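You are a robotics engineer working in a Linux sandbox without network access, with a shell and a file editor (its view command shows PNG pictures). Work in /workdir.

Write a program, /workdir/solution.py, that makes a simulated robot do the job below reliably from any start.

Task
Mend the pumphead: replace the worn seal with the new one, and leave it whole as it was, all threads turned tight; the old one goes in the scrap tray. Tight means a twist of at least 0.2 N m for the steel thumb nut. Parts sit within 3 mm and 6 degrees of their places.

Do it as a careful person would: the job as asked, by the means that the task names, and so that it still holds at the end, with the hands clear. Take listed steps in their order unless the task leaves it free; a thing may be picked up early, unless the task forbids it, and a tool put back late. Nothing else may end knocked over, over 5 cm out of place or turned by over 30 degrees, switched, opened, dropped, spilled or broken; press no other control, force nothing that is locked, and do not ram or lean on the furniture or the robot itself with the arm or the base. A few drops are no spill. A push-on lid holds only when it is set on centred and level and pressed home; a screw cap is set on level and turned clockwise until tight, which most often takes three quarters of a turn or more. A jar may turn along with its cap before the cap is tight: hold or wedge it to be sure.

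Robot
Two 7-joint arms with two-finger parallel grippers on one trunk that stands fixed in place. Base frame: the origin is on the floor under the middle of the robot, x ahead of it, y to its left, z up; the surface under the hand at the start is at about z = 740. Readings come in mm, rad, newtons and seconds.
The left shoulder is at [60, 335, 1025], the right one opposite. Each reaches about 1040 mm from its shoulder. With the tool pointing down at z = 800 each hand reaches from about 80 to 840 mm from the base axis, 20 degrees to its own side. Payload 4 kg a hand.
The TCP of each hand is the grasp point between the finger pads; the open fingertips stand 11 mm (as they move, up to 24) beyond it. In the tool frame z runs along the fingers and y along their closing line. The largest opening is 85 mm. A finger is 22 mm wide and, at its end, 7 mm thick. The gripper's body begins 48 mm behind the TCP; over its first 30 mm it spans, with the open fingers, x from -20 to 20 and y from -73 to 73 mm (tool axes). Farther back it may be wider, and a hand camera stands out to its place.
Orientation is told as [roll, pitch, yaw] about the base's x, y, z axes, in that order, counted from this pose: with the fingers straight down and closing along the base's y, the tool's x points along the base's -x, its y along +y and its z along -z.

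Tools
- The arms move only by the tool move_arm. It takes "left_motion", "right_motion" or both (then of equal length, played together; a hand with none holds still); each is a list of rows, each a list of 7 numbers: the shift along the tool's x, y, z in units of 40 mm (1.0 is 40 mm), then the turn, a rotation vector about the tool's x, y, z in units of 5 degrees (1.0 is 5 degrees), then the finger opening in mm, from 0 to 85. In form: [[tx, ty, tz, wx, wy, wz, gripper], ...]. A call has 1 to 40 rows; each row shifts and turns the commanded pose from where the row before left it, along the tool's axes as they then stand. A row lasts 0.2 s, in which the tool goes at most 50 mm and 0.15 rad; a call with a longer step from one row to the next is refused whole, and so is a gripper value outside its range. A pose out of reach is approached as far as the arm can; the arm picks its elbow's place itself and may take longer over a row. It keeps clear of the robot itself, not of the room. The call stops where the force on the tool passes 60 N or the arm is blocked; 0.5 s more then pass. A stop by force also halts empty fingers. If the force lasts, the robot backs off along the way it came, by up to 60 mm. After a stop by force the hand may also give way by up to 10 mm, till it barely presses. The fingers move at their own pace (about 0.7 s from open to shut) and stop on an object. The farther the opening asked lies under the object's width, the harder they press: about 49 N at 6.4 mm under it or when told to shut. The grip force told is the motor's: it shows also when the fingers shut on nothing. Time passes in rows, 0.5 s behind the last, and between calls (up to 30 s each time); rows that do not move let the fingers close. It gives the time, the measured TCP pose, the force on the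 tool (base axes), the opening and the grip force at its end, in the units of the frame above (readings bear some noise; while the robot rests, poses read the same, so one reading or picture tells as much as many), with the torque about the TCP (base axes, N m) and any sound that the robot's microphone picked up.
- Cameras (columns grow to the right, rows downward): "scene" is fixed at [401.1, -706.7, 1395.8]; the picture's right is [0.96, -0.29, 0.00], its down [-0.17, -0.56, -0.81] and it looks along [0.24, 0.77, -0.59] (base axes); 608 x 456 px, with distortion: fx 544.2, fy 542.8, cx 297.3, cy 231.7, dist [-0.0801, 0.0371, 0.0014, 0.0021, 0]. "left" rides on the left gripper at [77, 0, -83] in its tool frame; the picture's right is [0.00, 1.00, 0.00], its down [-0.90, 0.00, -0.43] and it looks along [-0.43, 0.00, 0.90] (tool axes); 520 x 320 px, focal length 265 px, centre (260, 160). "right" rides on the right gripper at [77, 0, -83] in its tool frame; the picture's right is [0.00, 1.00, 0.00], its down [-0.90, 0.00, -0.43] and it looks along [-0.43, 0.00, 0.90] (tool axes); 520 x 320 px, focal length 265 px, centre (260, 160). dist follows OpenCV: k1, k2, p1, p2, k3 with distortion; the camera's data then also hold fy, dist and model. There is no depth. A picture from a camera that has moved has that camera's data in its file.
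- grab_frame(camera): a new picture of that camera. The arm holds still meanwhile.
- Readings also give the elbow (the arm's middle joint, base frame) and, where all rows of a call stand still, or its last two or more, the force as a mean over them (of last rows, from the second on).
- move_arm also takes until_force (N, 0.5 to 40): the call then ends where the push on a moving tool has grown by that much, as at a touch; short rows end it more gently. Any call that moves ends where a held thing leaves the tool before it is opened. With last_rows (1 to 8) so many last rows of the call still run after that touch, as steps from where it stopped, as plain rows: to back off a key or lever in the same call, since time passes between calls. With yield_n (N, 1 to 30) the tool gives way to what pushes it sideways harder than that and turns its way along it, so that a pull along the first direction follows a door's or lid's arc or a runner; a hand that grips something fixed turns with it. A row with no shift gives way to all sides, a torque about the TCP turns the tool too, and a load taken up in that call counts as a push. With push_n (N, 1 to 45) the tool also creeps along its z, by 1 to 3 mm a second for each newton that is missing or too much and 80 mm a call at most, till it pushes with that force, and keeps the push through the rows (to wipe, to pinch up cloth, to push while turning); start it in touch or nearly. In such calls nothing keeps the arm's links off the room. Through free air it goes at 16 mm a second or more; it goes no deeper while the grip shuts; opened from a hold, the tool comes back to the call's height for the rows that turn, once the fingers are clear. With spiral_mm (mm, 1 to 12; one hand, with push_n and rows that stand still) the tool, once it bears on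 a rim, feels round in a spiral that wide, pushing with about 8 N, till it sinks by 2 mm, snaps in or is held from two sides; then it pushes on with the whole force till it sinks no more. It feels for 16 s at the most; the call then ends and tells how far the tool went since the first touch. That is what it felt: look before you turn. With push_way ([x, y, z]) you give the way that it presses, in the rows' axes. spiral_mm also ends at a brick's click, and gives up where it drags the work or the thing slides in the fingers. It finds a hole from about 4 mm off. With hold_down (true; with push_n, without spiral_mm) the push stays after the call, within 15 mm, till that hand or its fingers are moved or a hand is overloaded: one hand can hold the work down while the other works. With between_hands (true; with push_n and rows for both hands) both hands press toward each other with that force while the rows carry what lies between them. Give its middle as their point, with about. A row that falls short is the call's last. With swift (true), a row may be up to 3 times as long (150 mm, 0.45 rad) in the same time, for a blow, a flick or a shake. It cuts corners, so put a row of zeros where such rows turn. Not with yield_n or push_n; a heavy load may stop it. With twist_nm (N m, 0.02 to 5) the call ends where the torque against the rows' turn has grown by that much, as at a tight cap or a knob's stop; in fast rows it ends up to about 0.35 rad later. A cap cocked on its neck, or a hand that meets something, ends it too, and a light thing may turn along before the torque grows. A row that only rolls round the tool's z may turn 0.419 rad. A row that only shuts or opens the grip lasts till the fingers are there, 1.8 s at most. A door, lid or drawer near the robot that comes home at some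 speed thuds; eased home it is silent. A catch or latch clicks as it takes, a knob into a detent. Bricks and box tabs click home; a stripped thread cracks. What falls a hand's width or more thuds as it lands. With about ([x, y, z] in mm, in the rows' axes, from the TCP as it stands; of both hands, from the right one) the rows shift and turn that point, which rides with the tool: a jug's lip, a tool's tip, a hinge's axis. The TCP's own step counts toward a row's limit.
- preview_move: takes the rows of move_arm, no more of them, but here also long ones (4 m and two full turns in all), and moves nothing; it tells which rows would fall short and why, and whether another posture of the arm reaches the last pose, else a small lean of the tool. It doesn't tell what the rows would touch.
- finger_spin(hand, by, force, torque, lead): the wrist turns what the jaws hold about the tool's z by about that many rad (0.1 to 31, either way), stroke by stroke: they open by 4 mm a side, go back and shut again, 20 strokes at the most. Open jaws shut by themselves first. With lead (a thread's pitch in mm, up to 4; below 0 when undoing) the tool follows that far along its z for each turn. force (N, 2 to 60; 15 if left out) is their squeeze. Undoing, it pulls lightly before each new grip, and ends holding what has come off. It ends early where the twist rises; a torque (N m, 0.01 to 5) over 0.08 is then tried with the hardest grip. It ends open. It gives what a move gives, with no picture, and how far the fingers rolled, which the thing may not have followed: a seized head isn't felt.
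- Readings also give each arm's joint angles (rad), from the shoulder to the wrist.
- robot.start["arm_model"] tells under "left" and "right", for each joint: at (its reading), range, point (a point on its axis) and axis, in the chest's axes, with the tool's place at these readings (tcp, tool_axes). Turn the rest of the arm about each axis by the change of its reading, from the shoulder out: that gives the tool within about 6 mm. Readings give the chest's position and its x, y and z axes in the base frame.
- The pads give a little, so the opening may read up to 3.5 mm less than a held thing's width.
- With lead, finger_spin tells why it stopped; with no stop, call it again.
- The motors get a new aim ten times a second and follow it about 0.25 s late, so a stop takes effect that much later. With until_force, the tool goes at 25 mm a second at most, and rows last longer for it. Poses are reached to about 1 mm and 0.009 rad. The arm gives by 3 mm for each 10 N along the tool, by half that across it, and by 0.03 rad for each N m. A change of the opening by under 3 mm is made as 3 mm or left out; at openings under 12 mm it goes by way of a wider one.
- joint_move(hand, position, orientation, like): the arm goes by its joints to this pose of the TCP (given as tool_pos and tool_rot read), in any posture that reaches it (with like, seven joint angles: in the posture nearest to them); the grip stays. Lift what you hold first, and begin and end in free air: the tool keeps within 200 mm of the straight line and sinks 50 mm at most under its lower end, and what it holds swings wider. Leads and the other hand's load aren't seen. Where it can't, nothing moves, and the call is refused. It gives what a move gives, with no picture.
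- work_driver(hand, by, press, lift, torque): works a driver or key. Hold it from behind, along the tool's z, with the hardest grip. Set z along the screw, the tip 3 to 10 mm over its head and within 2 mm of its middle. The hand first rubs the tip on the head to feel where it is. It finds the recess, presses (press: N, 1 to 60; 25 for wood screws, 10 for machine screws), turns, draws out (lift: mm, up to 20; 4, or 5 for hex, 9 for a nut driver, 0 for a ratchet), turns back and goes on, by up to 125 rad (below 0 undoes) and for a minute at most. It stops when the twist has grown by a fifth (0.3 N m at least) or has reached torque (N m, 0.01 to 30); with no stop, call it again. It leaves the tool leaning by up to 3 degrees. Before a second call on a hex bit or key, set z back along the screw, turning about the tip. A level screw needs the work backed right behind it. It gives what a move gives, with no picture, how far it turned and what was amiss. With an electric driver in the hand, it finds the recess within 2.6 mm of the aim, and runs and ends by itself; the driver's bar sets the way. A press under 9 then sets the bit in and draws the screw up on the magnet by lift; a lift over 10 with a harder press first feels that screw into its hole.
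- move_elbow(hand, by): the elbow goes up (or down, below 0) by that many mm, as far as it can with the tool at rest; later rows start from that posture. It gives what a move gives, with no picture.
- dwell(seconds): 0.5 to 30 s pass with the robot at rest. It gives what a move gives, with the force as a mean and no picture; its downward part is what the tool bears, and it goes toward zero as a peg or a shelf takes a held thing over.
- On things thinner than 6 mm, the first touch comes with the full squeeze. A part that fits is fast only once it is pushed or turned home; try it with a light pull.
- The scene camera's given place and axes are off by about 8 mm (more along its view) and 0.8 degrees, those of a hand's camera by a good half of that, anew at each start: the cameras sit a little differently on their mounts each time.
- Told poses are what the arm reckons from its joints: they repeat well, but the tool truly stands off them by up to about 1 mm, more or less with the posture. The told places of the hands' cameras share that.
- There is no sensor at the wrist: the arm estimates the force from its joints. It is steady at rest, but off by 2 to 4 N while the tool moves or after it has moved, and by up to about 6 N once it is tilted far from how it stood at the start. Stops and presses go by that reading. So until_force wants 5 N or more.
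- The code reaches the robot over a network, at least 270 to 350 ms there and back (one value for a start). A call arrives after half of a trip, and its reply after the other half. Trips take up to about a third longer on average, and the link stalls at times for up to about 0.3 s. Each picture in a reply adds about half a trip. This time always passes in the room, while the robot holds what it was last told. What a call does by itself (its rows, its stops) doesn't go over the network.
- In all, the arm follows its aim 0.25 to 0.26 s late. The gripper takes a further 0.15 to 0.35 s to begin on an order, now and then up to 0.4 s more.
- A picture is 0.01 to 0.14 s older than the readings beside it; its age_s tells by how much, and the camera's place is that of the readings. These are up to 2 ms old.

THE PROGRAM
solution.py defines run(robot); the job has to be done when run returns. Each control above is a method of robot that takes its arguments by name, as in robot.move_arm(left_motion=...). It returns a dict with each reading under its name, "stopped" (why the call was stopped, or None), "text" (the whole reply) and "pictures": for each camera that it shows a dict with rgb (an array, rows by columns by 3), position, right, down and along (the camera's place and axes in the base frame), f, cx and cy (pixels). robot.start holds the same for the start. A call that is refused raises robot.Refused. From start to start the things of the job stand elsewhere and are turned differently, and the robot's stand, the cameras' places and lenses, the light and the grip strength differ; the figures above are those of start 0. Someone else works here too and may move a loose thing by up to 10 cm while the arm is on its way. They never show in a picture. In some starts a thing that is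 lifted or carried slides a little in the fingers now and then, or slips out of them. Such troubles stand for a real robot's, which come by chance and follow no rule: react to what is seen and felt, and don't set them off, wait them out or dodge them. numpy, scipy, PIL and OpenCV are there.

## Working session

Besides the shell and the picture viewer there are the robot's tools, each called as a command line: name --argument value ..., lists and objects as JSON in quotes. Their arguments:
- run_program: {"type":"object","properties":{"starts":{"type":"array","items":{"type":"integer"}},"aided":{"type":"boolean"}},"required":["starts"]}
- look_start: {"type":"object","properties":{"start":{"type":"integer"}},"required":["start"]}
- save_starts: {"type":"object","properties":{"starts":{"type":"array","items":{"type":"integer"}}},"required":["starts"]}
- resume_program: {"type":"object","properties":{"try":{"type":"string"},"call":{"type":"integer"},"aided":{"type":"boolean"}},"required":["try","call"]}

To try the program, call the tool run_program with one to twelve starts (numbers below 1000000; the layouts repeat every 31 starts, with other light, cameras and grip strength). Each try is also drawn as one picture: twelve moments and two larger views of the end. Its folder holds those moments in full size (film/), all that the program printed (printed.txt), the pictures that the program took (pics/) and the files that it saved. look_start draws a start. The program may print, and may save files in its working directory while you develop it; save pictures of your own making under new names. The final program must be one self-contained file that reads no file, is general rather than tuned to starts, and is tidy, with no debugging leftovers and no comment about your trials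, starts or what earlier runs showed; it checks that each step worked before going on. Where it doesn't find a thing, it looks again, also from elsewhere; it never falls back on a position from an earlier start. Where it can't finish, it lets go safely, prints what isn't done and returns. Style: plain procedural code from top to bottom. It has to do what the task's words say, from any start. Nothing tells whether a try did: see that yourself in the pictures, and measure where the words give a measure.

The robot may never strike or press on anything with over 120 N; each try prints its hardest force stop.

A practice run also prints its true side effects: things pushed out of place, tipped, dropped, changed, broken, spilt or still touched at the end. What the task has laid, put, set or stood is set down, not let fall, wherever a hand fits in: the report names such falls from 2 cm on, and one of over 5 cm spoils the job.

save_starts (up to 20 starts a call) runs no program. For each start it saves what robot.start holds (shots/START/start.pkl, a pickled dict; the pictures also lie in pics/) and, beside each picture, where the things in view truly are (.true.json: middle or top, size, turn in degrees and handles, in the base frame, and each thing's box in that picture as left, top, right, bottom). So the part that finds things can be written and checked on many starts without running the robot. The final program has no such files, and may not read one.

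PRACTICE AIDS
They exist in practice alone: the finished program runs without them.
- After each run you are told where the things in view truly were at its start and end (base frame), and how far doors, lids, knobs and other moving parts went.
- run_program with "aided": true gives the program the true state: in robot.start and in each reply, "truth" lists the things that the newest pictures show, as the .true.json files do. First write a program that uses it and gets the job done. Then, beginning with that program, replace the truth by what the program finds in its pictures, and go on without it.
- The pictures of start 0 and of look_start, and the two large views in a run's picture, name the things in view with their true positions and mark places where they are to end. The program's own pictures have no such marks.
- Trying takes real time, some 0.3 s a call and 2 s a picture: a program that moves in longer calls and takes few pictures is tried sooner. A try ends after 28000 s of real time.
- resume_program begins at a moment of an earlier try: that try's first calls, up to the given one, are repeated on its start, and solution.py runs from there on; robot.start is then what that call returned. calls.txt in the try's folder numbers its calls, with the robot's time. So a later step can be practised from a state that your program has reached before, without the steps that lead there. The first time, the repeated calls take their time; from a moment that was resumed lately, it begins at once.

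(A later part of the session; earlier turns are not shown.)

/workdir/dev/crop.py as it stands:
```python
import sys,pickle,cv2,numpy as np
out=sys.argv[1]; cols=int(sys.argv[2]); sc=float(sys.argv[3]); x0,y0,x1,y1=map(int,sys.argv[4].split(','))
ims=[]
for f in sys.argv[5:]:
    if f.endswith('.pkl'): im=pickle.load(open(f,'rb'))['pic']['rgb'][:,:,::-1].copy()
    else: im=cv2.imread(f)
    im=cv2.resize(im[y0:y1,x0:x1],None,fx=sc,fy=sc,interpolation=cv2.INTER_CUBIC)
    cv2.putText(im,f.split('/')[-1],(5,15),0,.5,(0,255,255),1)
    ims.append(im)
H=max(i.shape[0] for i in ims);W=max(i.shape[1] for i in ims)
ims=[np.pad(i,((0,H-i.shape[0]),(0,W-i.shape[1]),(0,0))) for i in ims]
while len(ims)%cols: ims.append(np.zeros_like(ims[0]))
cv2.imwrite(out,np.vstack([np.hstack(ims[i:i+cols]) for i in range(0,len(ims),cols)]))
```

```bash
cd /workdir; cut -c1-260 runs/011_start0/printed.txt | sed -n 1,45p; cat dev/e9.py; cut -c1-260 runs/012_start0/printed.txt | sed -n 1,25p
```

```text
[0] rel [0 0 0] [0 0 0] {} t=557.4 p=[687.1, -49.0, 827.1] rot=[0.004, -0.007, -1.573] F=[0.4, 0.1, -0.2] T=[0.07, 0.06, -0.14] o=55.6 g=0.1 stop=
[1] go [688 -50 900] {} t=559.2 p=[686.4, -49.2, 899.8] rot=[-0.002, 0.005, -1.572] F=[-0.3, -0.7, 0.9] T=[0.16, -0.02, -0.09] o=55.6 g=0.1 stop=
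[2] go [ 500 -100  900] {} t=561.9 p=[499.4, -99.7, 898.7] rot=[0.0, 0.004, -1.572] F=[1.0, 0.0, 0.5] T=[0.16, 0.08, -0.1] o=40.3 g=0.0 stop=
[3] go [ 500 -100  766] {} t=564.9 p=[500.4, -100.5, 766.8] rot=[0.004, 0.0, -1.573] F=[0.7, -0.8, 0.3] T=[0.15, 0.08, 0.01] o=40.3 g=0.0 stop=
[4] rel [-0.2   0.25 -0.4 ] [0.   0.11 0.06] {} t=565.9 p=[500.4, -100.6, 766.6] rot=[0.004, 0.0, -1.573] F=[0.7, -0.9, 0.4] T=[0.15, 0.08, 0.01] o=40.3 g=0.0 stop=
[5] rel [-0.2  0.3 -0.3] [0.   0.11 0.06] {} t=566.9 p=[500.3, -100.6, 765.5] rot=[0.0, -0.009, -1.564] F=[0.5, -0.4, 1.0] T=[0.13, 0.08, 0.01] o=40.3 g=0.1 stop=
[6] rel [-0.15  0.3   0.25] [ 0.26  0.   -0.19] {} t=568.0 p=[499.8, -99.3, 765.7] rot=[-0.003, 0.0, -1.569] F=[0.2, -0.4, 0.4] T=[0.2, 0.03, 0.01] o=40.3 g=0.1 stop=
[7] rel [ 0.1  -0.35  0.15] [ 0.   -0.09 -0.05] {} t=569.0 p=[500.2, -100.9, 766.3] rot=[-0.002, 0.0, -1.569] F=[0.2, -0.4, 0.3] T=[0.13, 0.04, -0.07] o=40.3 g=0.1 stop=
[8] rel [-0.1   0.45 -0.15] [ 0.   -0.06 -0.05] {} t=570.0 p=[500.4, -99.6, 766.1] rot=[-0.003, 0.0, -1.569] F=[0.3, -0.6, 0.1] T=[0.12, 0.06, -0.08] o=40.3 g=0.1 stop=
[9] rel [0 0 0] [0 0 0] {} t=571.8 p=[500.4, -99.6, 766.0] rot=[-0.003, 0.0, -1.569] F=[0.3, -0.7, 0.1] T=[0.15, 0.08, -0.07] o=21.6 g=48.5 stop=
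        T clamp bar [501.0, -100.0, 745.0] [70.0, 22.0, 9.0] -90.0 0 [740.0, 749.0]
[10] go [ 500 -100  890] {} t=574.1 p=[499.4, -101.0, 890.2] rot=[0.004, 0.002, -1.571] F=[0.6, -0.4, -0.6] T=[0.13, 0.17, -0.12] o=21.6 g=48.3 stop=
[11] go [687.5 -50.  890. ] {} t=576.1 p=[687.9, -50.0, 889.7] rot=[0.0, 0.002, -1.571] F=[-0.2, -1.4, 0.8] T=[0.19, -0.05, -0.06] o=21.6 g=49.2 stop=
[12] go [687.5 -50.  879. ] {} t=577.1 p=[687.3, -50.6, 879.7] rot=[-0.002, 0.002, -1.571] F=[-0.3, -0.5, 1.1] T=[0.09, -0.04, -0.08] o=21.6 g=48.1 stop=
[13] rel [ 0.1   0.3  -0.35] [-0.06 -0.06  0.01] {} t=578.2 p=[687.3, -50.7, 878.0] rot=[-0.004, 0.002, -1.571] F=[-0.2, -0.4, 0.9] T=[0.05, -0.03, -0.04] o=21.6 g=49.2 stop=
[14] rel [0.1  0.35 0.5 ] [-0.06 -0.11  0.01] {} t=579.5 p=[687.4, -49.2, 878.0] rot=[0.0, -0.005, -1.572] F=[-0.6, -1.2, 0.8] T=[0.14, -0.11, -0.03] o=21.6 g=48.8 stop=
[15] rel [ 0.05 -0.4   0.5 ] [ 0.14 -0.    0.03] {} t=580.6 p=[687.1, -50.4, 880.2] rot=[0.002, -0.005, -1.572] F=[-0.6, -1.0, 0.4] T=[0.19, -0.06, -0.14] o=21.6 g=49.1 stop=
[16] rel [ 0.2  0.2 -0.6] [0.14 0.06 0.03] {} t=581.7 p=[687.5, -49.7, 879.4] rot=[0.002, 0.002, -1.572] F=[-0.4, -1.2, 0.6] T=[0.24, -0.04, -0.12] o=21.6 g=49.2 stop=
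[17] rel [  0   0 -32] [0 0 0] {'until_force': 8} t=584.9 p=[687.5, -49.4, 852.0] rot=[0.002, 0.002, -1.572] F=[-1.5, -0.7, 7.7] T=[0.05, 0.11, 0.06] o=21.6 g=48.5 stop=
        T clamp bar [688.0, -49.0, 831.0] [70.0, 22.0, 9.0] -90.0 0 [826.0, 835.0]
[18] rel [0 0 0] [0 0 0] {} t=587.6 p=[687.3, -49.4, 851.9] rot=[0.002, 0.002, -1.572] F=[0.0, -0.2, 1.3] T=[0.15, 0.02, 0.06] o=39.7 g=0.0 stop=
[19] go [688 -50 900] {} t=588.9 p=[687.8, -50.0, 894.2] rot=[0.002, 0.002, -1.572] F=[0.6, 0.0, 1.0] T=[0.15, 0.13, -0.01] o=39.7 g=0.0 stop=
[20] go [ 560 -131  900] {} t=592.1 p=[560.9, -132.3, 901.0] rot=[-0.005, 0.003, 0.003] F=[1.2, -0.3, 0.8] T=[0.19, 0.14, 0.0] o=39.7 g=0.0 stop=
[21] go [ 560 -131  766] {} t=594.3 p=[559.5, -130.2, 765.7] rot=[-0.005, 0.005, 0.002] F=[0.3, -0.9, 1.4] T=[0.22, 0.06, -0.06] o=39.7 g=0.0 stop=
[22] rel [ 0.25 -0.4   0.15] [ 0.14 -0.14 -0.06] {} t=595.3 p=[559.7, -130.3, 766.0] rot=[0.005, 0.002, 0.002] F=[0.4, -0.6, 1.2] T=[0.18, 0.05, -0.1] o=39.7 g=0.1 stop=
[23] rel [ 0.15 -0.35  0.  ] [-0.14 -0.06 -0.06] {} t=596.5 p=[559.9, -130.8, 766.2] rot=[0.005, 0.002, 0.002] F=[-0.2, -0.4, 1.4] T=[0.18, -0.04, -0.11] o=39.7 g=0.0 stop=
[24] rel [0 0 0] [0 0 0] {} t=598.3 p=[559.7, -130.6, 765.9] rot=[0.004, 0.002, -0.007] F=[-0.2, -0.4, 1.5] T=[0.15, -0.04, -0.1] o=25.6 g=49.0 stop=
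        T steel thumb nut [561.0, -71.0, 747.0] [26.0, 26.0, 15.0] -148.0 0 [740.0, 755.0]
        T steel thumb nut [560.0, -131.0, 748.0] [26.0, 26.0, 15.0] -146.0 0 [740.0, 755.0]
[25] go [ 560 -131  890] {} t=600.5 p=[559.8, -130.5, 876.2] rot=[-0.005, -0.006, 0.003] F=[0.7, -1.1, 0.8] T=[0.36, 0.13, -0.06] o=0.0 g=39.3 stop=stopped in row 4 (right hand):
[26] go [687.5 -75.  890. ] {} t=603.0 p=[687.0, -76.3, 889.6] rot=[-0.002, 0.004, 0.002] F=[-0.5, 0.8, 0.8] T=[-0.01, -0.08, -0.07] o=0.0 g=39.7 stop=
[27] go [687.5 -75.  879. ] {} t=604.8 p=[687.8, -73.7, 879.1] rot=[-0.002, 0.004, 0.002] F=[0.1, -0.7, 1.5] T=[0.15, 0.03, -0.14] o=0.0 g=39.2 stop=
[28] rel [-0.15 -0.65 -0.05] [ 0.06 -0.11 -0.06] {} t=605.8 p=[687.5, -74.2, 878.8] rot=[0.002, -0.003, -0.005] F=[0.9, 0.1, 0.8] T=[0.03, 0.14, -0.15] o=0.0 g=39.7 stop=
[29] rel [ 0.  -0.4  0.1] [-0.06  0.09  0.14] {} t=606.8 p=[687.5, -74.1, 878.9] rot=[0.002, -0.003, -0.005] F=[1.5, 0.0, 0.9] T=[0.07, 0.19, -0.12] o=0.0 g=39.2 stop=
[30] rel [ 0.   -0.45  0.05] [-0.06  0.09  0.14] {} t=607.9 p=[687.3, -75.4, 878.6] rot=[0.002, -0.003, 0.005] F=[1.4, -0.3, 0.8] T=[0.15, 0.22, -0.09] o=0.0 g=39.4 stop=
[31] rel [  0   0 -16] [0 0 0] {'until_force': 8} t=610.1 p=[687.8, -75.3, 871.9] rot=[0.002, -0.003, 0.004] F=[0.6, -0.6, 2.5] T=[0.14, 0.01, -0.04] o=0.0 g=39.5 stop=stopped in row 7 (right hand):
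        T steel thumb nut [562.0, -68.0, 747.0] [26.0, 26.0, 15.0] -154.0 0 [740.0, 755.0]
        T steel thumb nut [550.0, -114.0, 747.0] [26.0, 26.0, 15.0] -140.0 0 [740.0, 755.0]
[32] roll 5.20 -0.83 {'twist_nm': 0.3} t=616.4 p=[687.9, -75.1, 871.7] rot=[-0.003, -0.002, 1.08] F=[0.2, -1.0, 4.1] T=[0.27, 0.05, -0.02] o=0.0 g=39.0 stop=
        j [0.614, 1.122, 0.834, 0.698, -0.731, 1.511, -2.18]
        T steel thumb nut [562.0, -68.0, 747.0] [26.0, 26.0, 15.0] -154.0 0 [740.0, 755.0]
        T steel thumb nut [550.0, -114.0, 747.0] [26.0, 26.0, 15.0] -140.0 0 [740.0, 755.0]
[33] roll -5.20 0 {} t=623.4 p=[688.2, -75.3, 869.9] rot=[0.004, -0.003, 0.004] F=[-0.1, 0.0, 0.5] T=[0.09, 0.01, -0.15] o=35.9 g=0.1 stop=
        j [0.138, 1.225, -1.094, 0.658, 0.988, 1.569, 2.435]
[34] go [687.5 -75.  871.1] {} t=624.5 p=[686.9, -75.0, 871.8] rot=[-0.005, 0.0, 0.0] F=[0.8, -0.1, 0.6] T=[0.13, 0.19, -0.1] o=35.9 g=0.1 stop=
def run(robot):
    init(robot)
    h='right'; S['gright']=0
    D=down(-90)
    grip(h,55)
    go(h,[688,-50,900],D,step=15)
    go(h,[500,-100,900],D,grip=40); go(h,[500,-100,766],D,step=20); settle(h,[500,-100,766],D)
    grip(h,0); look(h,'j0','bar')
    go(h,[500,-100,890],D); go(h,[687.5,-50,890],D); go(h,[687.5,-50,879],D); settle(h,[687.5,-50,879],D)
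    r=rel(h,(0,0,-32),n=12,until_force=8); look(h,'j1','bar')
    grip(h,40); go(h,[688,-50,900],D)
    D=down(0)
    go(h,[560,-131,900],D,grip=40); go(h,[560,-131,766],D,step=20); settle(h,[560,-131,766],D)
    grip(h,0); look(h,'j2','nut')
    go(h,[560,-131,890],D); go(h,[687.5,-75,890],D); go(h,[687.5,-75,879],D); settle(h,[687.5,-75,879],D)
    r=rel(h,(0,0,-16),n=8,until_force=8); look(h,'j3','nut')
    z=r[h+'_tool_pos'][2]
    for i in range(12):
        r=roll(h,5.2,-0.83,twist_nm=0.3)
        look(h,None,'nut')
        if r['stopped']: break
        roll(h,-5.2,grip=36,pre=1)
        z-=0.83
        go(h,[687.5,-75,z],down(yaw_now(h)))
        grip(h,0)
    for i in range(4):
        r=roll(h,0.3,0,rate=0.03,twist_nm=0.2)
        look(h,None,'nut')
clock: 600.7
left_tool_pos: [349.6, 450.0, 1049.9]
left_tool_rot: [0.0, 0.0, 0.0]
left_contact_force: [0.2, -0.3, 0.7]
left_torque: [0.06, 0.04, -0.02]
left_opening: 85.3
left_grip_force: 0.1
left_joint angles: [-1.611, 0.386, -1.611, 1.796, 0.393, 1.379, 3.058]
left_elbow: [42.1, 482.1, 1416.8]
right_tool_pos: [559.9, -130.3, 890.4]
right_tool_rot: [-0.003, -0.005, 0.002]
right_contact_force: [-0.5, -0.8, 0.3]
right_torque: [0.3, -0.02, -0.01]
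right_opening: 0.0
right_grip_force: 39.2
right_joint angles: [-0.012, 0.803, -0.744, 1.388, 0.565, 1.166, 2.344]
right_elbow: [359.1, -340.8, 1319.9]
right joints allow a turn about the tool's z of: [6.283, -1.047]
chest position: [-0.2, 0.1, 1024.8]
chest axes: [[1.0, -0.0001, 0.0], [0.0001, 1.0, -0.0001], [0.0, 0.0001, 1.0]]
stopped in row 4 (right hand): the held thing left the tool; the commanded pose is now the measured one
[0] go [ 550 -114  830] {} t=601.9 p=[549.9, -113.5, 829.2] rot=[-0.003, -0.003, 0.004] F=[-0.5, 0.6, 1.6] T=[0.1, 0.0, -0.05] o=39.9 g=0.0 stop=
        T steel thumb nut [561.0, -71.0, 747.0] [26.0, 26.0, 15.0] -148.0 0 [740.0, 755.0]
        T steel thumb nut [561.0, -133.0, 747.0] [26.0, 26.0, 15.0] -134.0 0 [740.0, 755.0]
[1] go [ 550 -114  766] {} t=604.0 p=[550.3, -114.3, 777.2] rot=[-0.012, -0.009, -0.007] F=[-5.9, -2.7, 20.8] T=[-0.27, -0.03, -0.24] o=40.7 g=3.7 stop=
```

```bash
cd /workdir; python dev/crop.py /tmp/m1.png 3 3.0 160,60,380,260 runs/003_start0/a1.pkl runs/003_start0/a4.pkl runs/007_start0/e5.pkl runs/007_start0/e7.pkl runs/009_start0/g3.pkl runs/009_start0/h1.pkl; python dev/crop.py /tmp/m2.png 4 5.0 225,165,315,255 runs/006_start0/n0.pkl runs/006_start0/n1.pkl runs/003_start0/b4.pkl runs/003_start0/b6.pkl runs/008_start0/f3.pkl runs/008_start0/f4.pkl runs/009_start0/f7.pkl runs/009_start0/f8.pkl;  python dev/crop.py /tmp/m3.png 1 8.0 310,180,400,270 runs/012_start0/j2.pkl; python - <<'E'
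import cv2,numpy as np
a=cv2.imread('/tmp/m2.png');b=cv2.imread('/tmp/m3.png')
b=cv2.resize(b,(450,450)); c=np.zeros((900,450,3),np.uint8); c[:450]=b
cv2.imwrite('/tmp/m2.png',np.hstack([a,c]))
E
```

```text
(no output)
```

View /tmp/m1.png

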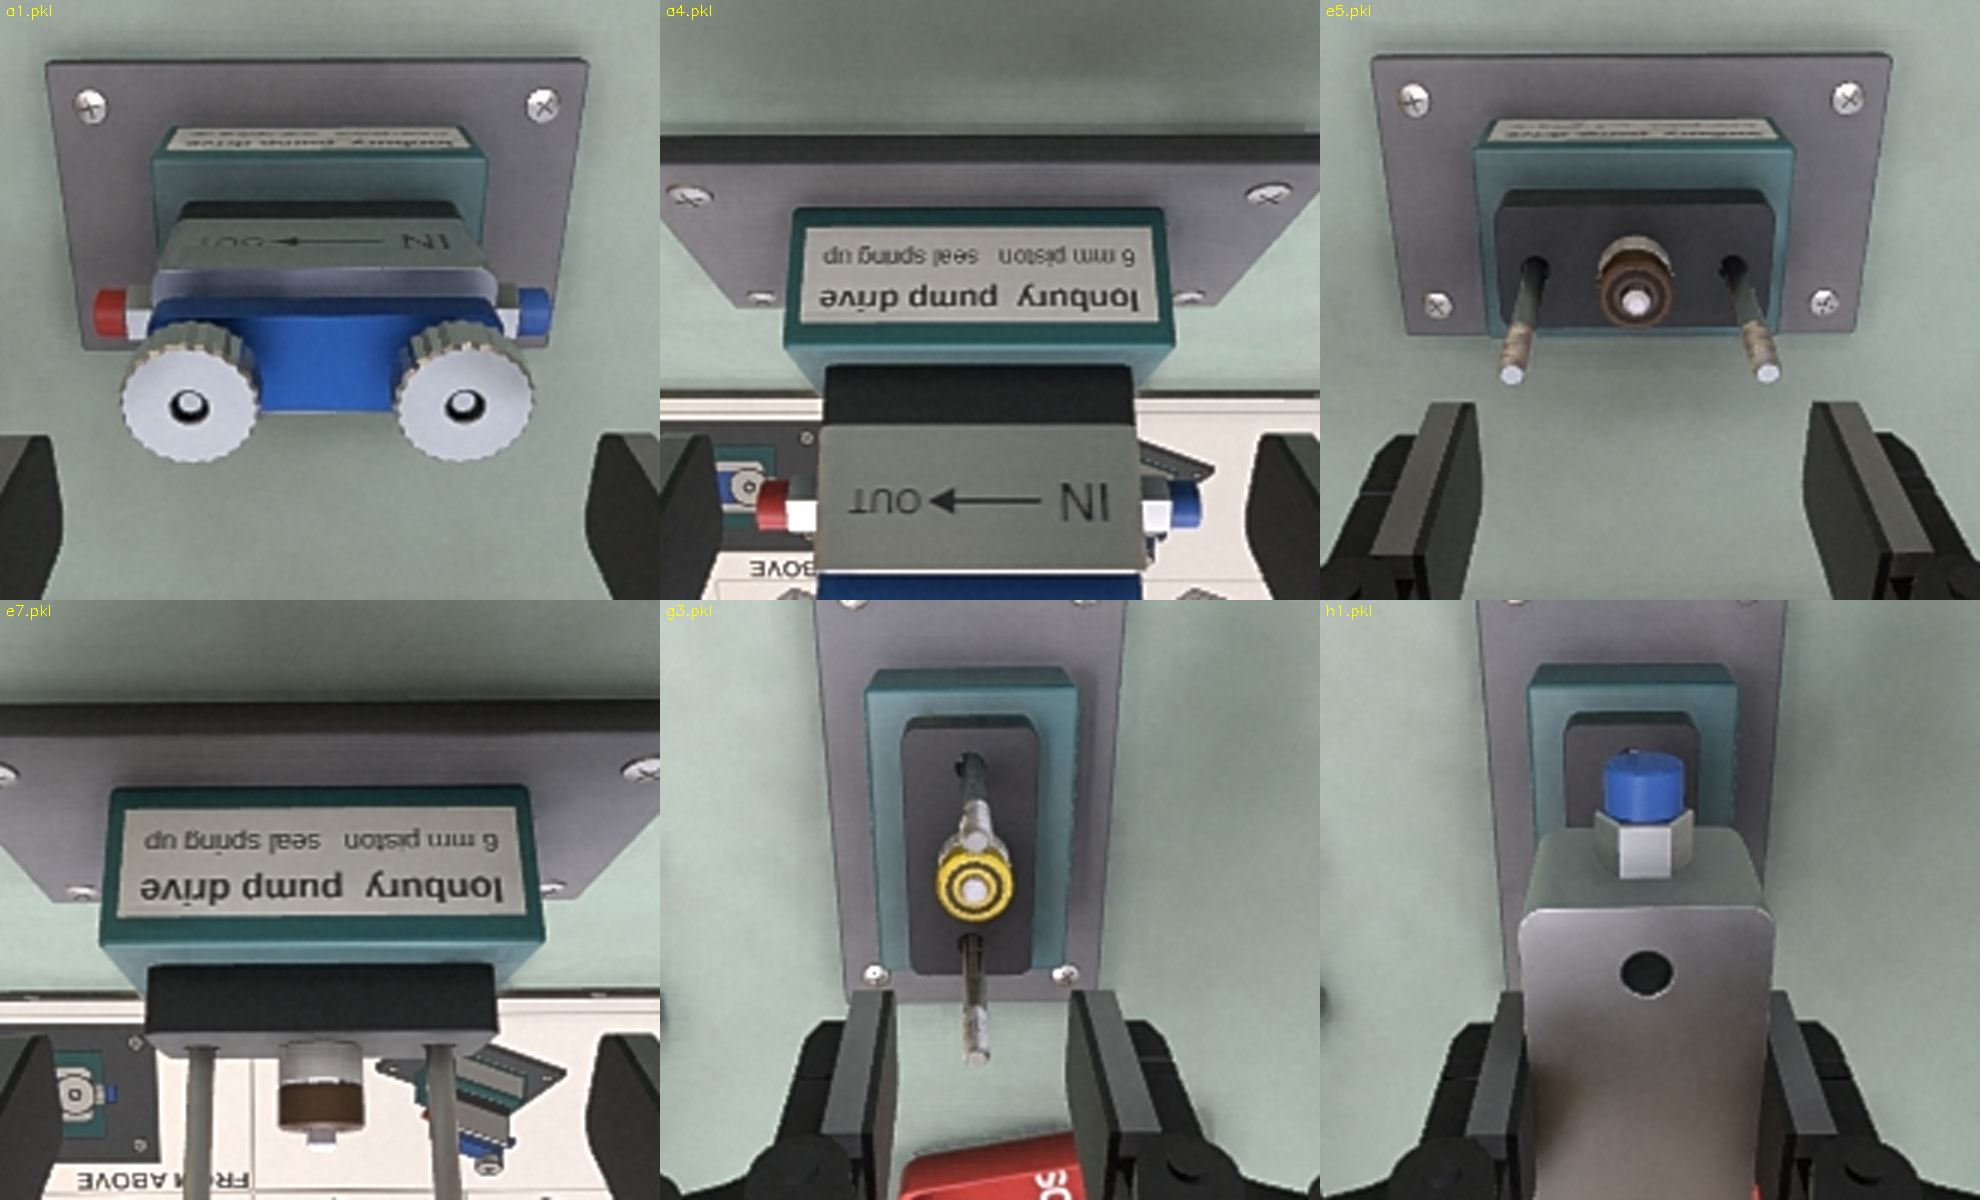

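View /tmp/m2.png

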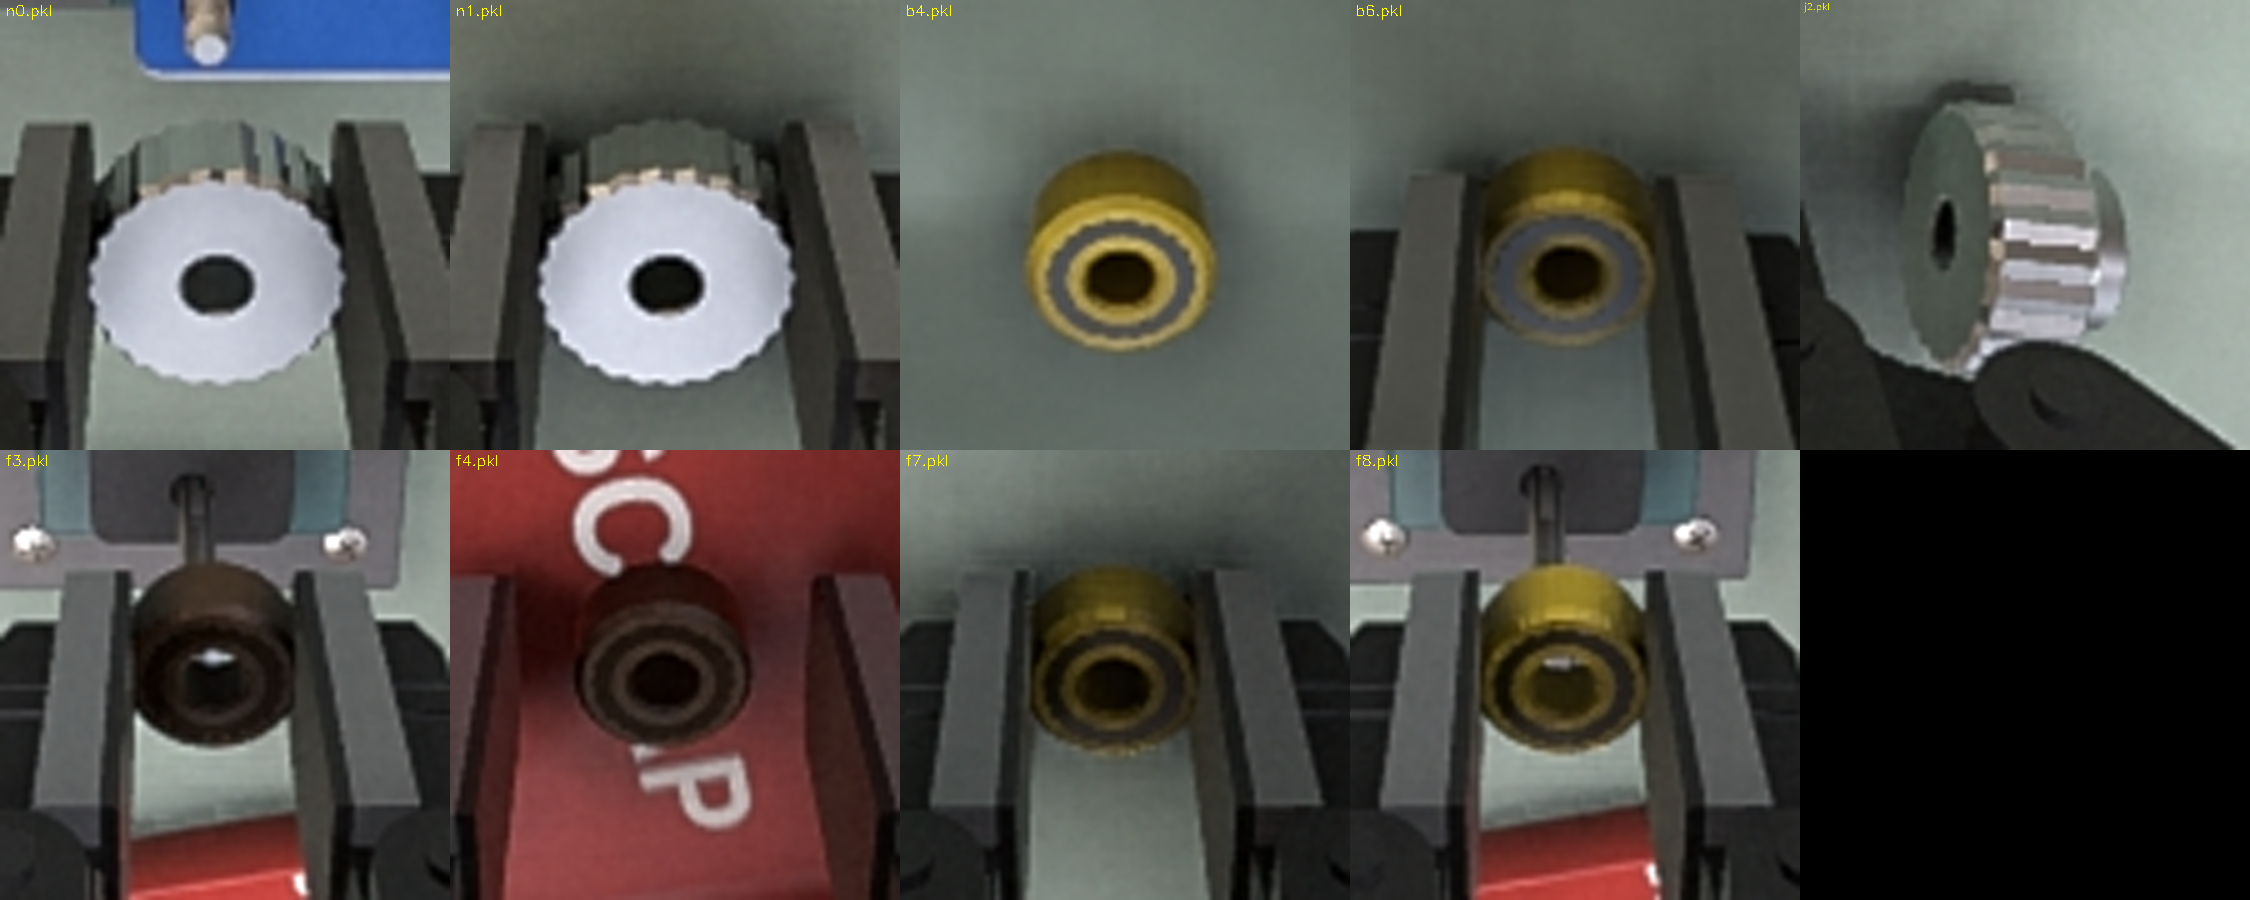

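```bash
cd /workdir; cat > dev/v1.py <<'E'
import numpy as np, cv2, pickle, glob, time
from scipy.spatial.transform import Rotation as Rot
from scipy.optimize import least_squares
DOWN=np.diag([-1.,1.,-1.]); UP=np.array([0,0,1.])
def mkview(pic,fix=np.zeros(6)):
    big=cv2.resize(pic['rgb'],None,fx=2,fy=2,interpolation=cv2.INTER_CUBIC).astype(np.float32)
    log=np.log(cv2.GaussianBlur(big,(0,0),1.2)+25)
    gx=cv2.Sobel(log,cv2.CV_32F,1,0)/4; gy=cv2.Sobel(log,cv2.CV_32F,0,1)/4
    v={'rgb':pic['rgb'],'J':np.dstack([(gx*gx).sum(2),(gx*gy).sum(2),(gy*gy).sum(2)]),
       'told':(np.array(pic['position'],float),np.array([pic['right'],pic['down'],pic['along']],float).T),'f':pic['f'],'c':np.array([pic['cx'],pic['cy']])-0.5}
    setfix(v,fix); return v
def setfix(v,fix):
    at,ax=v['told']; v['at']=at+ax@fix[:3]; v['ax']=ax@Rot.from_rotvec(fix[3:]).as_matrix()
def project(v,P):
    d=(P-v['at'])@v['ax']
    return v['f']*d[...,:2]/np.maximum(d[...,2:],1.)+v['c']
def on_plane(v,px,z):
    px=np.asarray(px,float)
    d=np.concatenate([(px-v['c'])/v['f'],np.ones(px.shape[:-1]+(1,))],-1)@v['ax'].T
    return v['at']+d*((z-v['at'][2])/d[...,2:])
def circle(r,z,face,at=(0,0),wall=0,n=None):
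    n=n or max(12,int(r*3.2))
    a=(np.arange(n)+.5)*2*np.pi/n; out=np.c_[np.cos(a),np.sin(a),0*a]
    P=out*r+[*at,z]; T=np.c_[-out[:,1],out[:,0],0*a]; F=np.tile(UP*face,(n,1))
    return np.stack([P,T,F,out if wall else F],1)
def outline(l,w,z,face,corner=2.,step=3.):
    E=[]
    for o,t,half,off in (([0,1,0],[1,0,0],l/2,w/2),([0,-1,0],[1,0,0],l/2,w/2),([1,0,0],[0,1,0],w/2,l/2),([-1,0,0],[0,1,0],w/2,l/2)):
        o=np.array(o,float);t=np.array(t,float)
        for s in np.linspace(corner-half,half-corner,int(2*half/step)): E.append([o*off+t*s+UP*z,t,UP*face,o])
    return np.array(E)
def support(v,E,p,R):
    X=np.einsum('mij,nkj->kmni',R,E).astype(np.float32)
    P=X[0]+p[:,None]; to=v['at']-P; to/=np.linalg.norm(to,axis=-1,keepdims=True)
    seen=np.maximum((X[2]*to).sum(-1),(X[3]*to).sum(-1))>0.1
    a=project(v,P); t=project(v,P+X[1])-a; t/=np.linalg.norm(t,axis=-1,keepdims=True)+1e-9
    J=cv2.remap(v['J'],(a*2+.5).astype(np.float32),None,cv2.INTER_LINEAR)
    tx,ty=t[...,0],t[...,1]
    across=np.sqrt(np.maximum(J[...,0]*ty*ty-2*J[...,1]*tx*ty+J[...,2]*tx*tx,0))
    along=np.sqrt(np.maximum(J[...,0]*tx*tx+2*J[...,1]*tx*ty+J[...,2]*ty*ty,0))
    e=np.maximum(across-along,0)
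    return e/(e+0.15),seen
def score(views,E,p,R):
    s=0;n=0
    for v in views:
        e,seen=support(v,E,p,R); s=s+(e*seen).sum(1); n=n+seen.sum(1)
    return s/np.maximum(n,1)
RNG=np.random.default_rng(0)
def fit(views,E,p,R,spread,n=1500):
    spread=np.array(spread,float); d=RNG.uniform(-1,1,(n,6))*spread
    dims=(spread>0).sum(); step=spread*2/n**(1/dims)
    for k in range(7):
        s=score(views,E,p+d[:,:3],Rot.from_rotvec(np.radians(d[:,3:])).as_matrix()@R)
        best=d[np.argsort(-s)[:10]]
        d=np.vstack([best,np.repeat(best,15,0)+RNG.normal(size=(150,6))*step*0.6**(k+1)])
    b=best[0]
    return p+b[:3],Rot.from_rotvec(np.radians(b[3:])).as_matrix()@R,s.max()
def draw(v,E,p,R,im=None,sc=3,col=(0,0,255)):
    if im is None: im=cv2.resize(v['rgb'][:,:,::-1],None,fx=sc,fy=sc,interpolation=cv2.INTER_CUBIC)
    e,seen=support(v,E,p[None],R[None])
    for q,s in zip(project(v,E[:,0]@R.T+p),seen[0]):
        if s: cv2.circle(im,tuple(np.round(((q+.5)*sc-.5)*8).astype(int)),8,col,-1,cv2.LINE_AA,3)
    return im
def load(f,fix=np.zeros(6)):
    d=pickle.load(open(f,'rb')); v=mkview(d['pic'],fix); v['d']=d; v['name']=f; return v
E
cat > dev/t1.py <<'E'
import sys; sys.path.insert(0,'dev')
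from v1 import *
fs=['runs/003_start0/a1.pkl','runs/003_start0/a2.pkl','runs/003_start0/a5.pkl','runs/003_start0/a3.pkl','runs/006_start0/c0.pkl','runs/006_start0/c1.pkl','runs/007_start0/e5.pkl','runs/007_start0/e3.pkl','runs/007_start0/e4.pkl','runs/007_start0/e6.pkl','runs/003_start0/a8.pkl','runs/006_start0/n4.pkl']
V=[load(f) for f in fs]
ims=[]
for v in V:
    xs=np.arange(-70,70,.33); ys=np.arange(-90,90,.33)
    G=np.stack(np.meshgrid(xs+688,ys-50,indexing='ij')+[np.full((len(xs),len(ys)),748.)],-1) if False else np.dstack([*np.meshgrid(xs+688,ys-50,indexing='ij'),np.full((len(xs),len(ys)),748.)])
    im=cv2.remap(v['rgb'][:,:,::-1].copy(),project(v,G).astype(np.float32),None,cv2.INTER_CUBIC)
    for k in range(-60,61,10):
        cv2.line(im,(0,int((k+70)/.33)),(8,int((k+70)/.33)),(0,0,255))
    for k in range(-80,81,10):
        cv2.line(im,(int((k+90)/.33),0),(int((k+90)/.33),8),(0,0,255))
    ims.append(im)
cv2.imwrite('/tmp/m1.png',np.vstack([np.hstack(ims[i:i+3]) for i in range(0,9,3)]))
E
python dev/t1.py
```

```text
(no output)
```

View /tmp/m1.png

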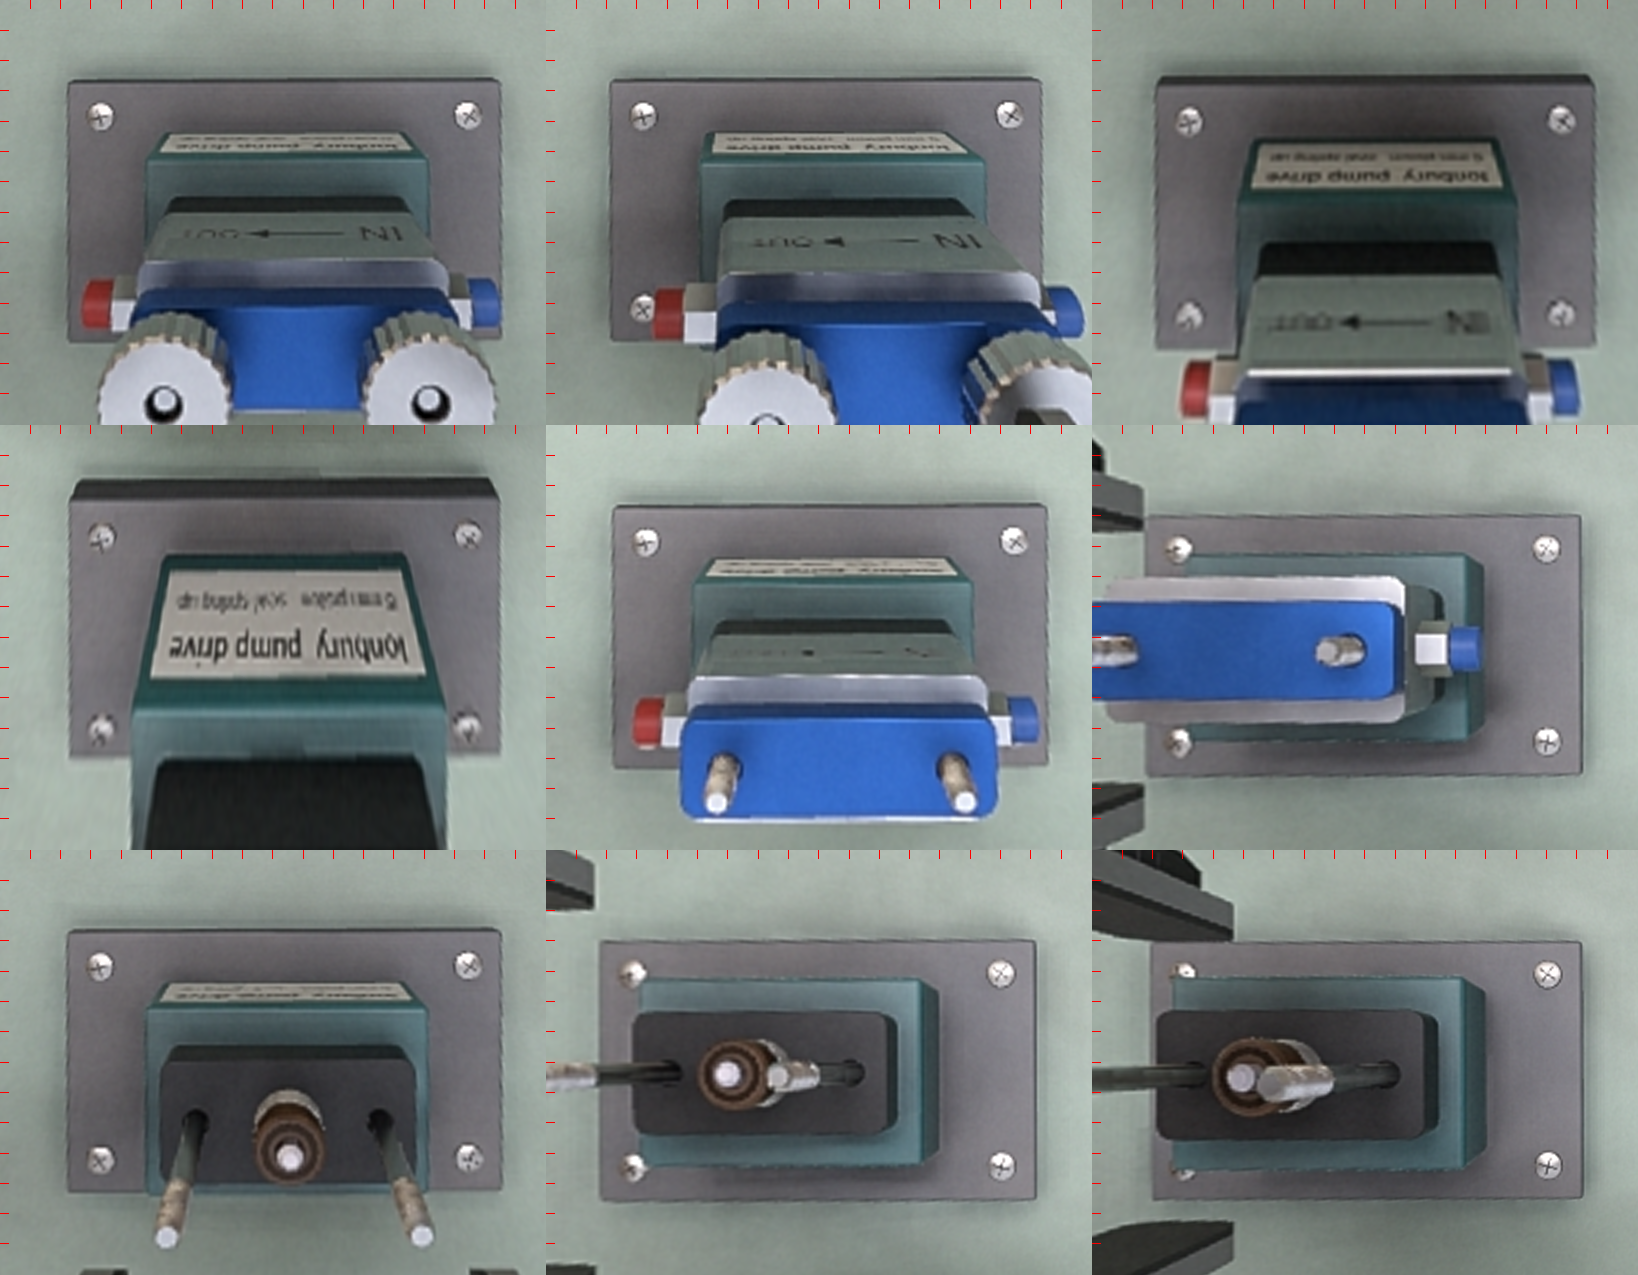

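```bash
cd /workdir; cat > dev/t2.py <<'E'
import sys; sys.path.insert(0,'dev')
from v1 import *
fs=['runs/003_start0/a1.pkl','runs/003_start0/a2.pkl','runs/003_start0/a5.pkl','runs/003_start0/a3.pkl','runs/006_start0/c0.pkl','runs/006_start0/c1.pkl','runs/007_start0/e5.pkl','runs/007_start0/e3.pkl','runs/007_start0/e4.pkl','runs/007_start0/e6.pkl','runs/003_start0/a8.pkl','runs/006_start0/n4.pkl','runs/006_start0/n5.pkl','runs/007_start0/d0.pkl','runs/007_start0/d5.pkl']
V=[load(f) for f in fs]
C=np.array([688,-50,740.]);I=np.eye(3)
screw=circle(4.3,0,1); nut=np.vstack([circle(12.5,0,1),circle(3.5,0,1)])
obs=[]
for v in V:
    for k,(E,q) in enumerate([(screw,(sx*32,sy*60,8.5)) for sx in(-1,1) for sy in (-1,1)]+[(nut,(0,s*25,110)) for s in (-1,1)]):
        if k>3 and '003' not in v['name']: continue
        p,R,s=fit([v],E,C+q,I,(6,6,0,0,0,0),600)
        print(v['name'][5:],k,np.round(p-C,1),round(s,2))
        if s>0.4: obs.append((v,k,project(v,p)))
def res(x):
    out=[]
    for v,k,px in obs:
        setfix(v,x[:6]*[1,1,1,.001,.001,.001])
        q=[(sx*x[10],sy*x[11],x[12]) for sx in(-1,1) for sy in (-1,1)]+[(0,s*25,110) for s in (-1,1)]
        out+=list(project(v,C+x[6:9]+Rot.from_euler('z',x[9],degrees=True).apply(q[k]))-px)
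    return np.array(out)
x0=np.r_[np.zeros(10),32,60,8.5]
r=least_squares(res,x0,loss='soft_l1',f_scale=.4)
print(np.round(r.x,2)); print(np.round(np.sqrt(np.diag(np.linalg.inv(r.jac.T@r.jac)))*.3,2))
for (v,k,px),e in zip(obs,res(r.x).reshape(-1,2)): print(v['name'][5:],k,np.round(e,2))
E
python dev/t2.py
```

```text
003_start0/a1.pkl 0 [-31.7 -57.    8.5] 0.64
003_start0/a1.pkl 1 [-32.2  64.    8.5] 0.64
003_start0/a1.pkl 2 [ 25.7 -57.2   8.5] 0.54
003_start0/a1.pkl 3 [31.9 61.2  8.5] 0.43
003_start0/a1.pkl 4 [ -3.5 -18.7 110. ] 0.34
003_start0/a1.pkl 5 [ -2.8  26.7 110. ] 0.35
003_start0/a2.pkl 0 [-32.  -57.9   8.5] 0.63
003_start0/a2.pkl 1 [-32.2  62.7   8.5] 0.63
003_start0/a2.pkl 2 [ 31.5 -58.    8.5] 0.71
003_start0/a2.pkl 3 [32.9 66.4  8.5] 0.35
003_start0/a2.pkl 4 [ -3.7 -21.1 110. ] 0.31
003_start0/a2.pkl 5 [ -3.9  24.7 110. ] 0.18
003_start0/a5.pkl 0 [-30.1 -58.    8.5] 0.62
003_start0/a5.pkl 1 [-30.8  64.8   8.5] 0.68
003_start0/a5.pkl 2 [ 34.2 -57.8   8.5] 0.54
003_start0/a5.pkl 3 [33.6 64.7  8.5] 0.55
003_start0/a5.pkl 4 [ -1.5 -19.6 110. ] 0.5
003_start0/a5.pkl 5 [ -1.9  26.9 110. ] 0.49
003_start0/a3.pkl 0 [-34.  -56.8   8.5] 0.42
003_start0/a3.pkl 1 [-33.7  64.3   8.5] 0.54
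003_start0/a3.pkl 2 [ 30.  -56.6   8.5] 0.5
003_start0/a3.pkl 3 [29.6 63.7  8.5] 0.51
003_start0/a3.pkl 4 [ -3.5 -22.3 110. ] 0.31
003_start0/a3.pkl 5 [ -6.2  29.7 110. ] 0.18
006_start0/c0.pkl 0 [-31.4 -57.3   8.5] 0.58
006_start0/c0.pkl 1 [-31.8  64.1   8.5] 0.65
006_start0/c0.pkl 2 [ 30.8 -56.3   8.5] 0.51
006_start0/c0.pkl 3 [28.5 60.   8.5] 0.36
006_start0/c1.pkl 0 [-29.  -61.1   8.5] 0.54
006_start0/c1.pkl 1 [-29.3  60.    8.5] 0.66
006_start0/c1.pkl 2 [ 34.6 -61.3   8.5] 0.52
006_start0/c1.pkl 3 [34.3 60.3  8.5] 0.64
007_start0/e5.pkl 0 [-31.5 -57.2   8.5] 0.59
007_start0/e5.pkl 1 [-32.1  64.2   8.5] 0.66
007_start0/e5.pkl 2 [ 32.  -56.8   8.5] 0.65
007_start0/e5.pkl 3 [31.6 64.6  8.5] 0.59
007_start0/e3.pkl 0 [-29.5 -61.2   8.5] 0.49
007_start0/e3.pkl 1 [-29.4  60.1   8.5] 0.69
007_start0/e3.pkl 2 [ 34.9 -61.4   8.5] 0.53
007_start0/e3.pkl 3 [34.3 60.3  8.5] 0.62
007_start0/e4.pkl 0 [-28.8 -59.7   8.5] 0.31
007_start0/e4.pkl 1 [-29.   60.3   8.5] 0.68
007_start0/e4.pkl 2 [ 34.9 -60.1   8.5] 0.31
007_start0/e4.pkl 3 [33.8 60.6  8.5] 0.68
007_start0/e6.pkl 0 [-31.1 -56.8   8.5] 0.56
007_start0/e6.pkl 1 [-32.1  64.3   8.5] 0.63
007_start0/e6.pkl 2 [ 31.8 -56.7   8.5] 0.49
007_start0/e6.pkl 3 [31.2 64.4  8.5] 0.43
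003_start0/a8.pkl 0 [-27.7 -54.3   8.5] 0.0
003_start0/a8.pkl 1 [-32.2  65.7   8.5] 0.64
003_start0/a8.pkl 2 [ 32.4 -55.6   8.5] 0.26
003_start0/a8.pkl 3 [28.6 64.2  8.5] 0.78
003_start0/a8.pkl 4 [ -2.3 -18.7 110. ] 0.48
003_start0/a8.pkl 5 [ -1.3  28.3 110. ] 0.4
006_start0/n4.pkl 0 [-35.8 -59.7   8.5] 0.66
006_start0/n4.pkl 1 [-36.3  61.9   8.5] 0.64
006_start0/n4.pkl 2 [ 27.9 -59.3   8.5] 0.61
006_start0/n4.pkl 3 [28.3 56.7  8.5] 0.42
006_start0/n5.pkl 0 [-31.3 -56.3   8.5] 0.59
006_start0/n5.pkl 1 [-31.8  65.2   8.5] 0.66
006_start0/n5.pkl 2 [ 31.  -65.3   8.5] 0.58
006_start0/n5.pkl 3 [30.5 58.6  8.5] 0.52
007_start0/d0.pkl 0 [-31.2 -58.2   8.5] 0.28
007_start0/d0.pkl 1 [-28.9  60.4   8.5] 0.68
007_start0/d0.pkl 2 [ 35.2 -59.8   8.5] 0.41
007_start0/d0.pkl 3 [34.1 60.5  8.5] 0.68
007_start0/d5.pkl 0 [-29.5 -61.3   8.5] 0.52
007_start0/d5.pkl 1 [-29.6  60.    8.5] 0.71
007_start0/d5.pkl 2 [ 34.6 -61.2   8.5] 0.49
007_start0/d5.pkl 3 [34.  60.3  8.5] 0.64
[-3.93  0.58 -8.4   1.86  1.89  0.79 -0.76  0.33 -0.97  0.13 32.9  62.83
  8.89]
[0.37 0.3  0.35 1.06 1.49 1.31 0.07 0.07 0.33 0.09 0.06 0.09 0.28]
003_start0/a1.pkl 0 [ 0.06 -0.07]
003_start0/a1.pkl 1 [0.03 0.13]
003_start0/a1.pkl 2 [1.06 5.99]
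003_start0/a1.pkl 3 [ 3.38 -0.6 ]
003_start0/a2.pkl 0 [0.19 0.18]
003_start0/a2.pkl 1 [0.17 0.04]
003_start0/a2.pkl 2 [ 0.4 -0.1]
003_start0/a5.pkl 0 [ 0.07 -0.24]
003_start0/a5.pkl 1 [0.01 0.16]
003_start0/a5.pkl 2 [-0.07 -0.1 ]
003_start0/a5.pkl 3 [0.21 0.05]
003_start0/a5.pkl 4 [-0.92 -0.06]
003_start0/a5.pkl 5 [0.8  0.12]
003_start0/a3.pkl 0 [0.26 0.58]
003_start0/a3.pkl 1 [-0.52 -0.01]
003_start0/a3.pkl 2 [-0.12  0.09]
003_start0/a3.pkl 3 [0.32 0.04]
006_start0/c0.pkl 0 [ 0.09 -0.16]
006_start0/c0.pkl 1 [ 0.05 -0.1 ]
006_start0/c0.pkl 2 [-0.63  1.19]
006_start0/c1.pkl 0 [-0.13  0.25]
006_start0/c1.pkl 1 [-0.1  -0.13]
006_start0/c1.pkl 2 [-0.12 -0.11]
006_start0/c1.pkl 3 [-0.14  0.09]
007_start0/e5.pkl 0 [ 0.2  -0.13]
007_start0/e5.pkl 1 [-0.1   0.18]
007_start0/e5.pkl 2 [-0.17 -0.13]
007_start0/e5.pkl 3 [-0.34 -0.1 ]
007_start0/e3.pkl 0 [0.36 0.13]
007_start0/e3.pkl 1 [ 0.07 -0.12]
007_start0/e3.pkl 2 [-0.4  -0.24]
007_start0/e3.pkl 3 [-0.09 -0.02]
007_start0/e4.pkl 1 [ 0.11 -0.03]
007_start0/e4.pkl 3 [0.22 0.18]
007_start0/e6.pkl 0 [-0.29 -0.61]
007_start0/e6.pkl 1 [-0.39  0.04]
007_start0/e6.pkl 2 [-0.16 -0.02]
007_start0/e6.pkl 3 [-0.34  0.09]
003_start0/a8.pkl 1 [ 0.38 -0.08]
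003_start0/a8.pkl 3 [-0.91  3.08]
003_start0/a8.pkl 4 [-1.25  0.05]
003_start0/a8.pkl 5 [ 0.6  -0.85]
006_start0/n4.pkl 0 [-0.16 -0.1 ]
006_start0/n4.pkl 1 [-0.53 -0.02]
006_start0/n4.pkl 2 [-0.42 -0.05]
006_start0/n4.pkl 3 [ 4.32 -0.64]
006_start0/n5.pkl 0 [-0.11 -0.32]
006_start0/n5.pkl 1 [-0.08 -0.1 ]
006_start0/n5.pkl 2 [9.45 0.99]
006_start0/n5.pkl 3 [6.69 1.09]
007_start0/d0.pkl 1 [-0.1   0.03]
007_start0/d0.pkl 2 [-1.1   0.09]
007_start0/d0.pkl 3 [-0.17  0.06]
007_start0/d5.pkl 0 [0.41 0.05]
007_start0/d5.pkl 1 [ 0.33 -0.15]
007_start0/d5.pkl 2 [-0.08 -0.11]
007_start0/d5.pkl 3 [ 0.2  -0.04]
```

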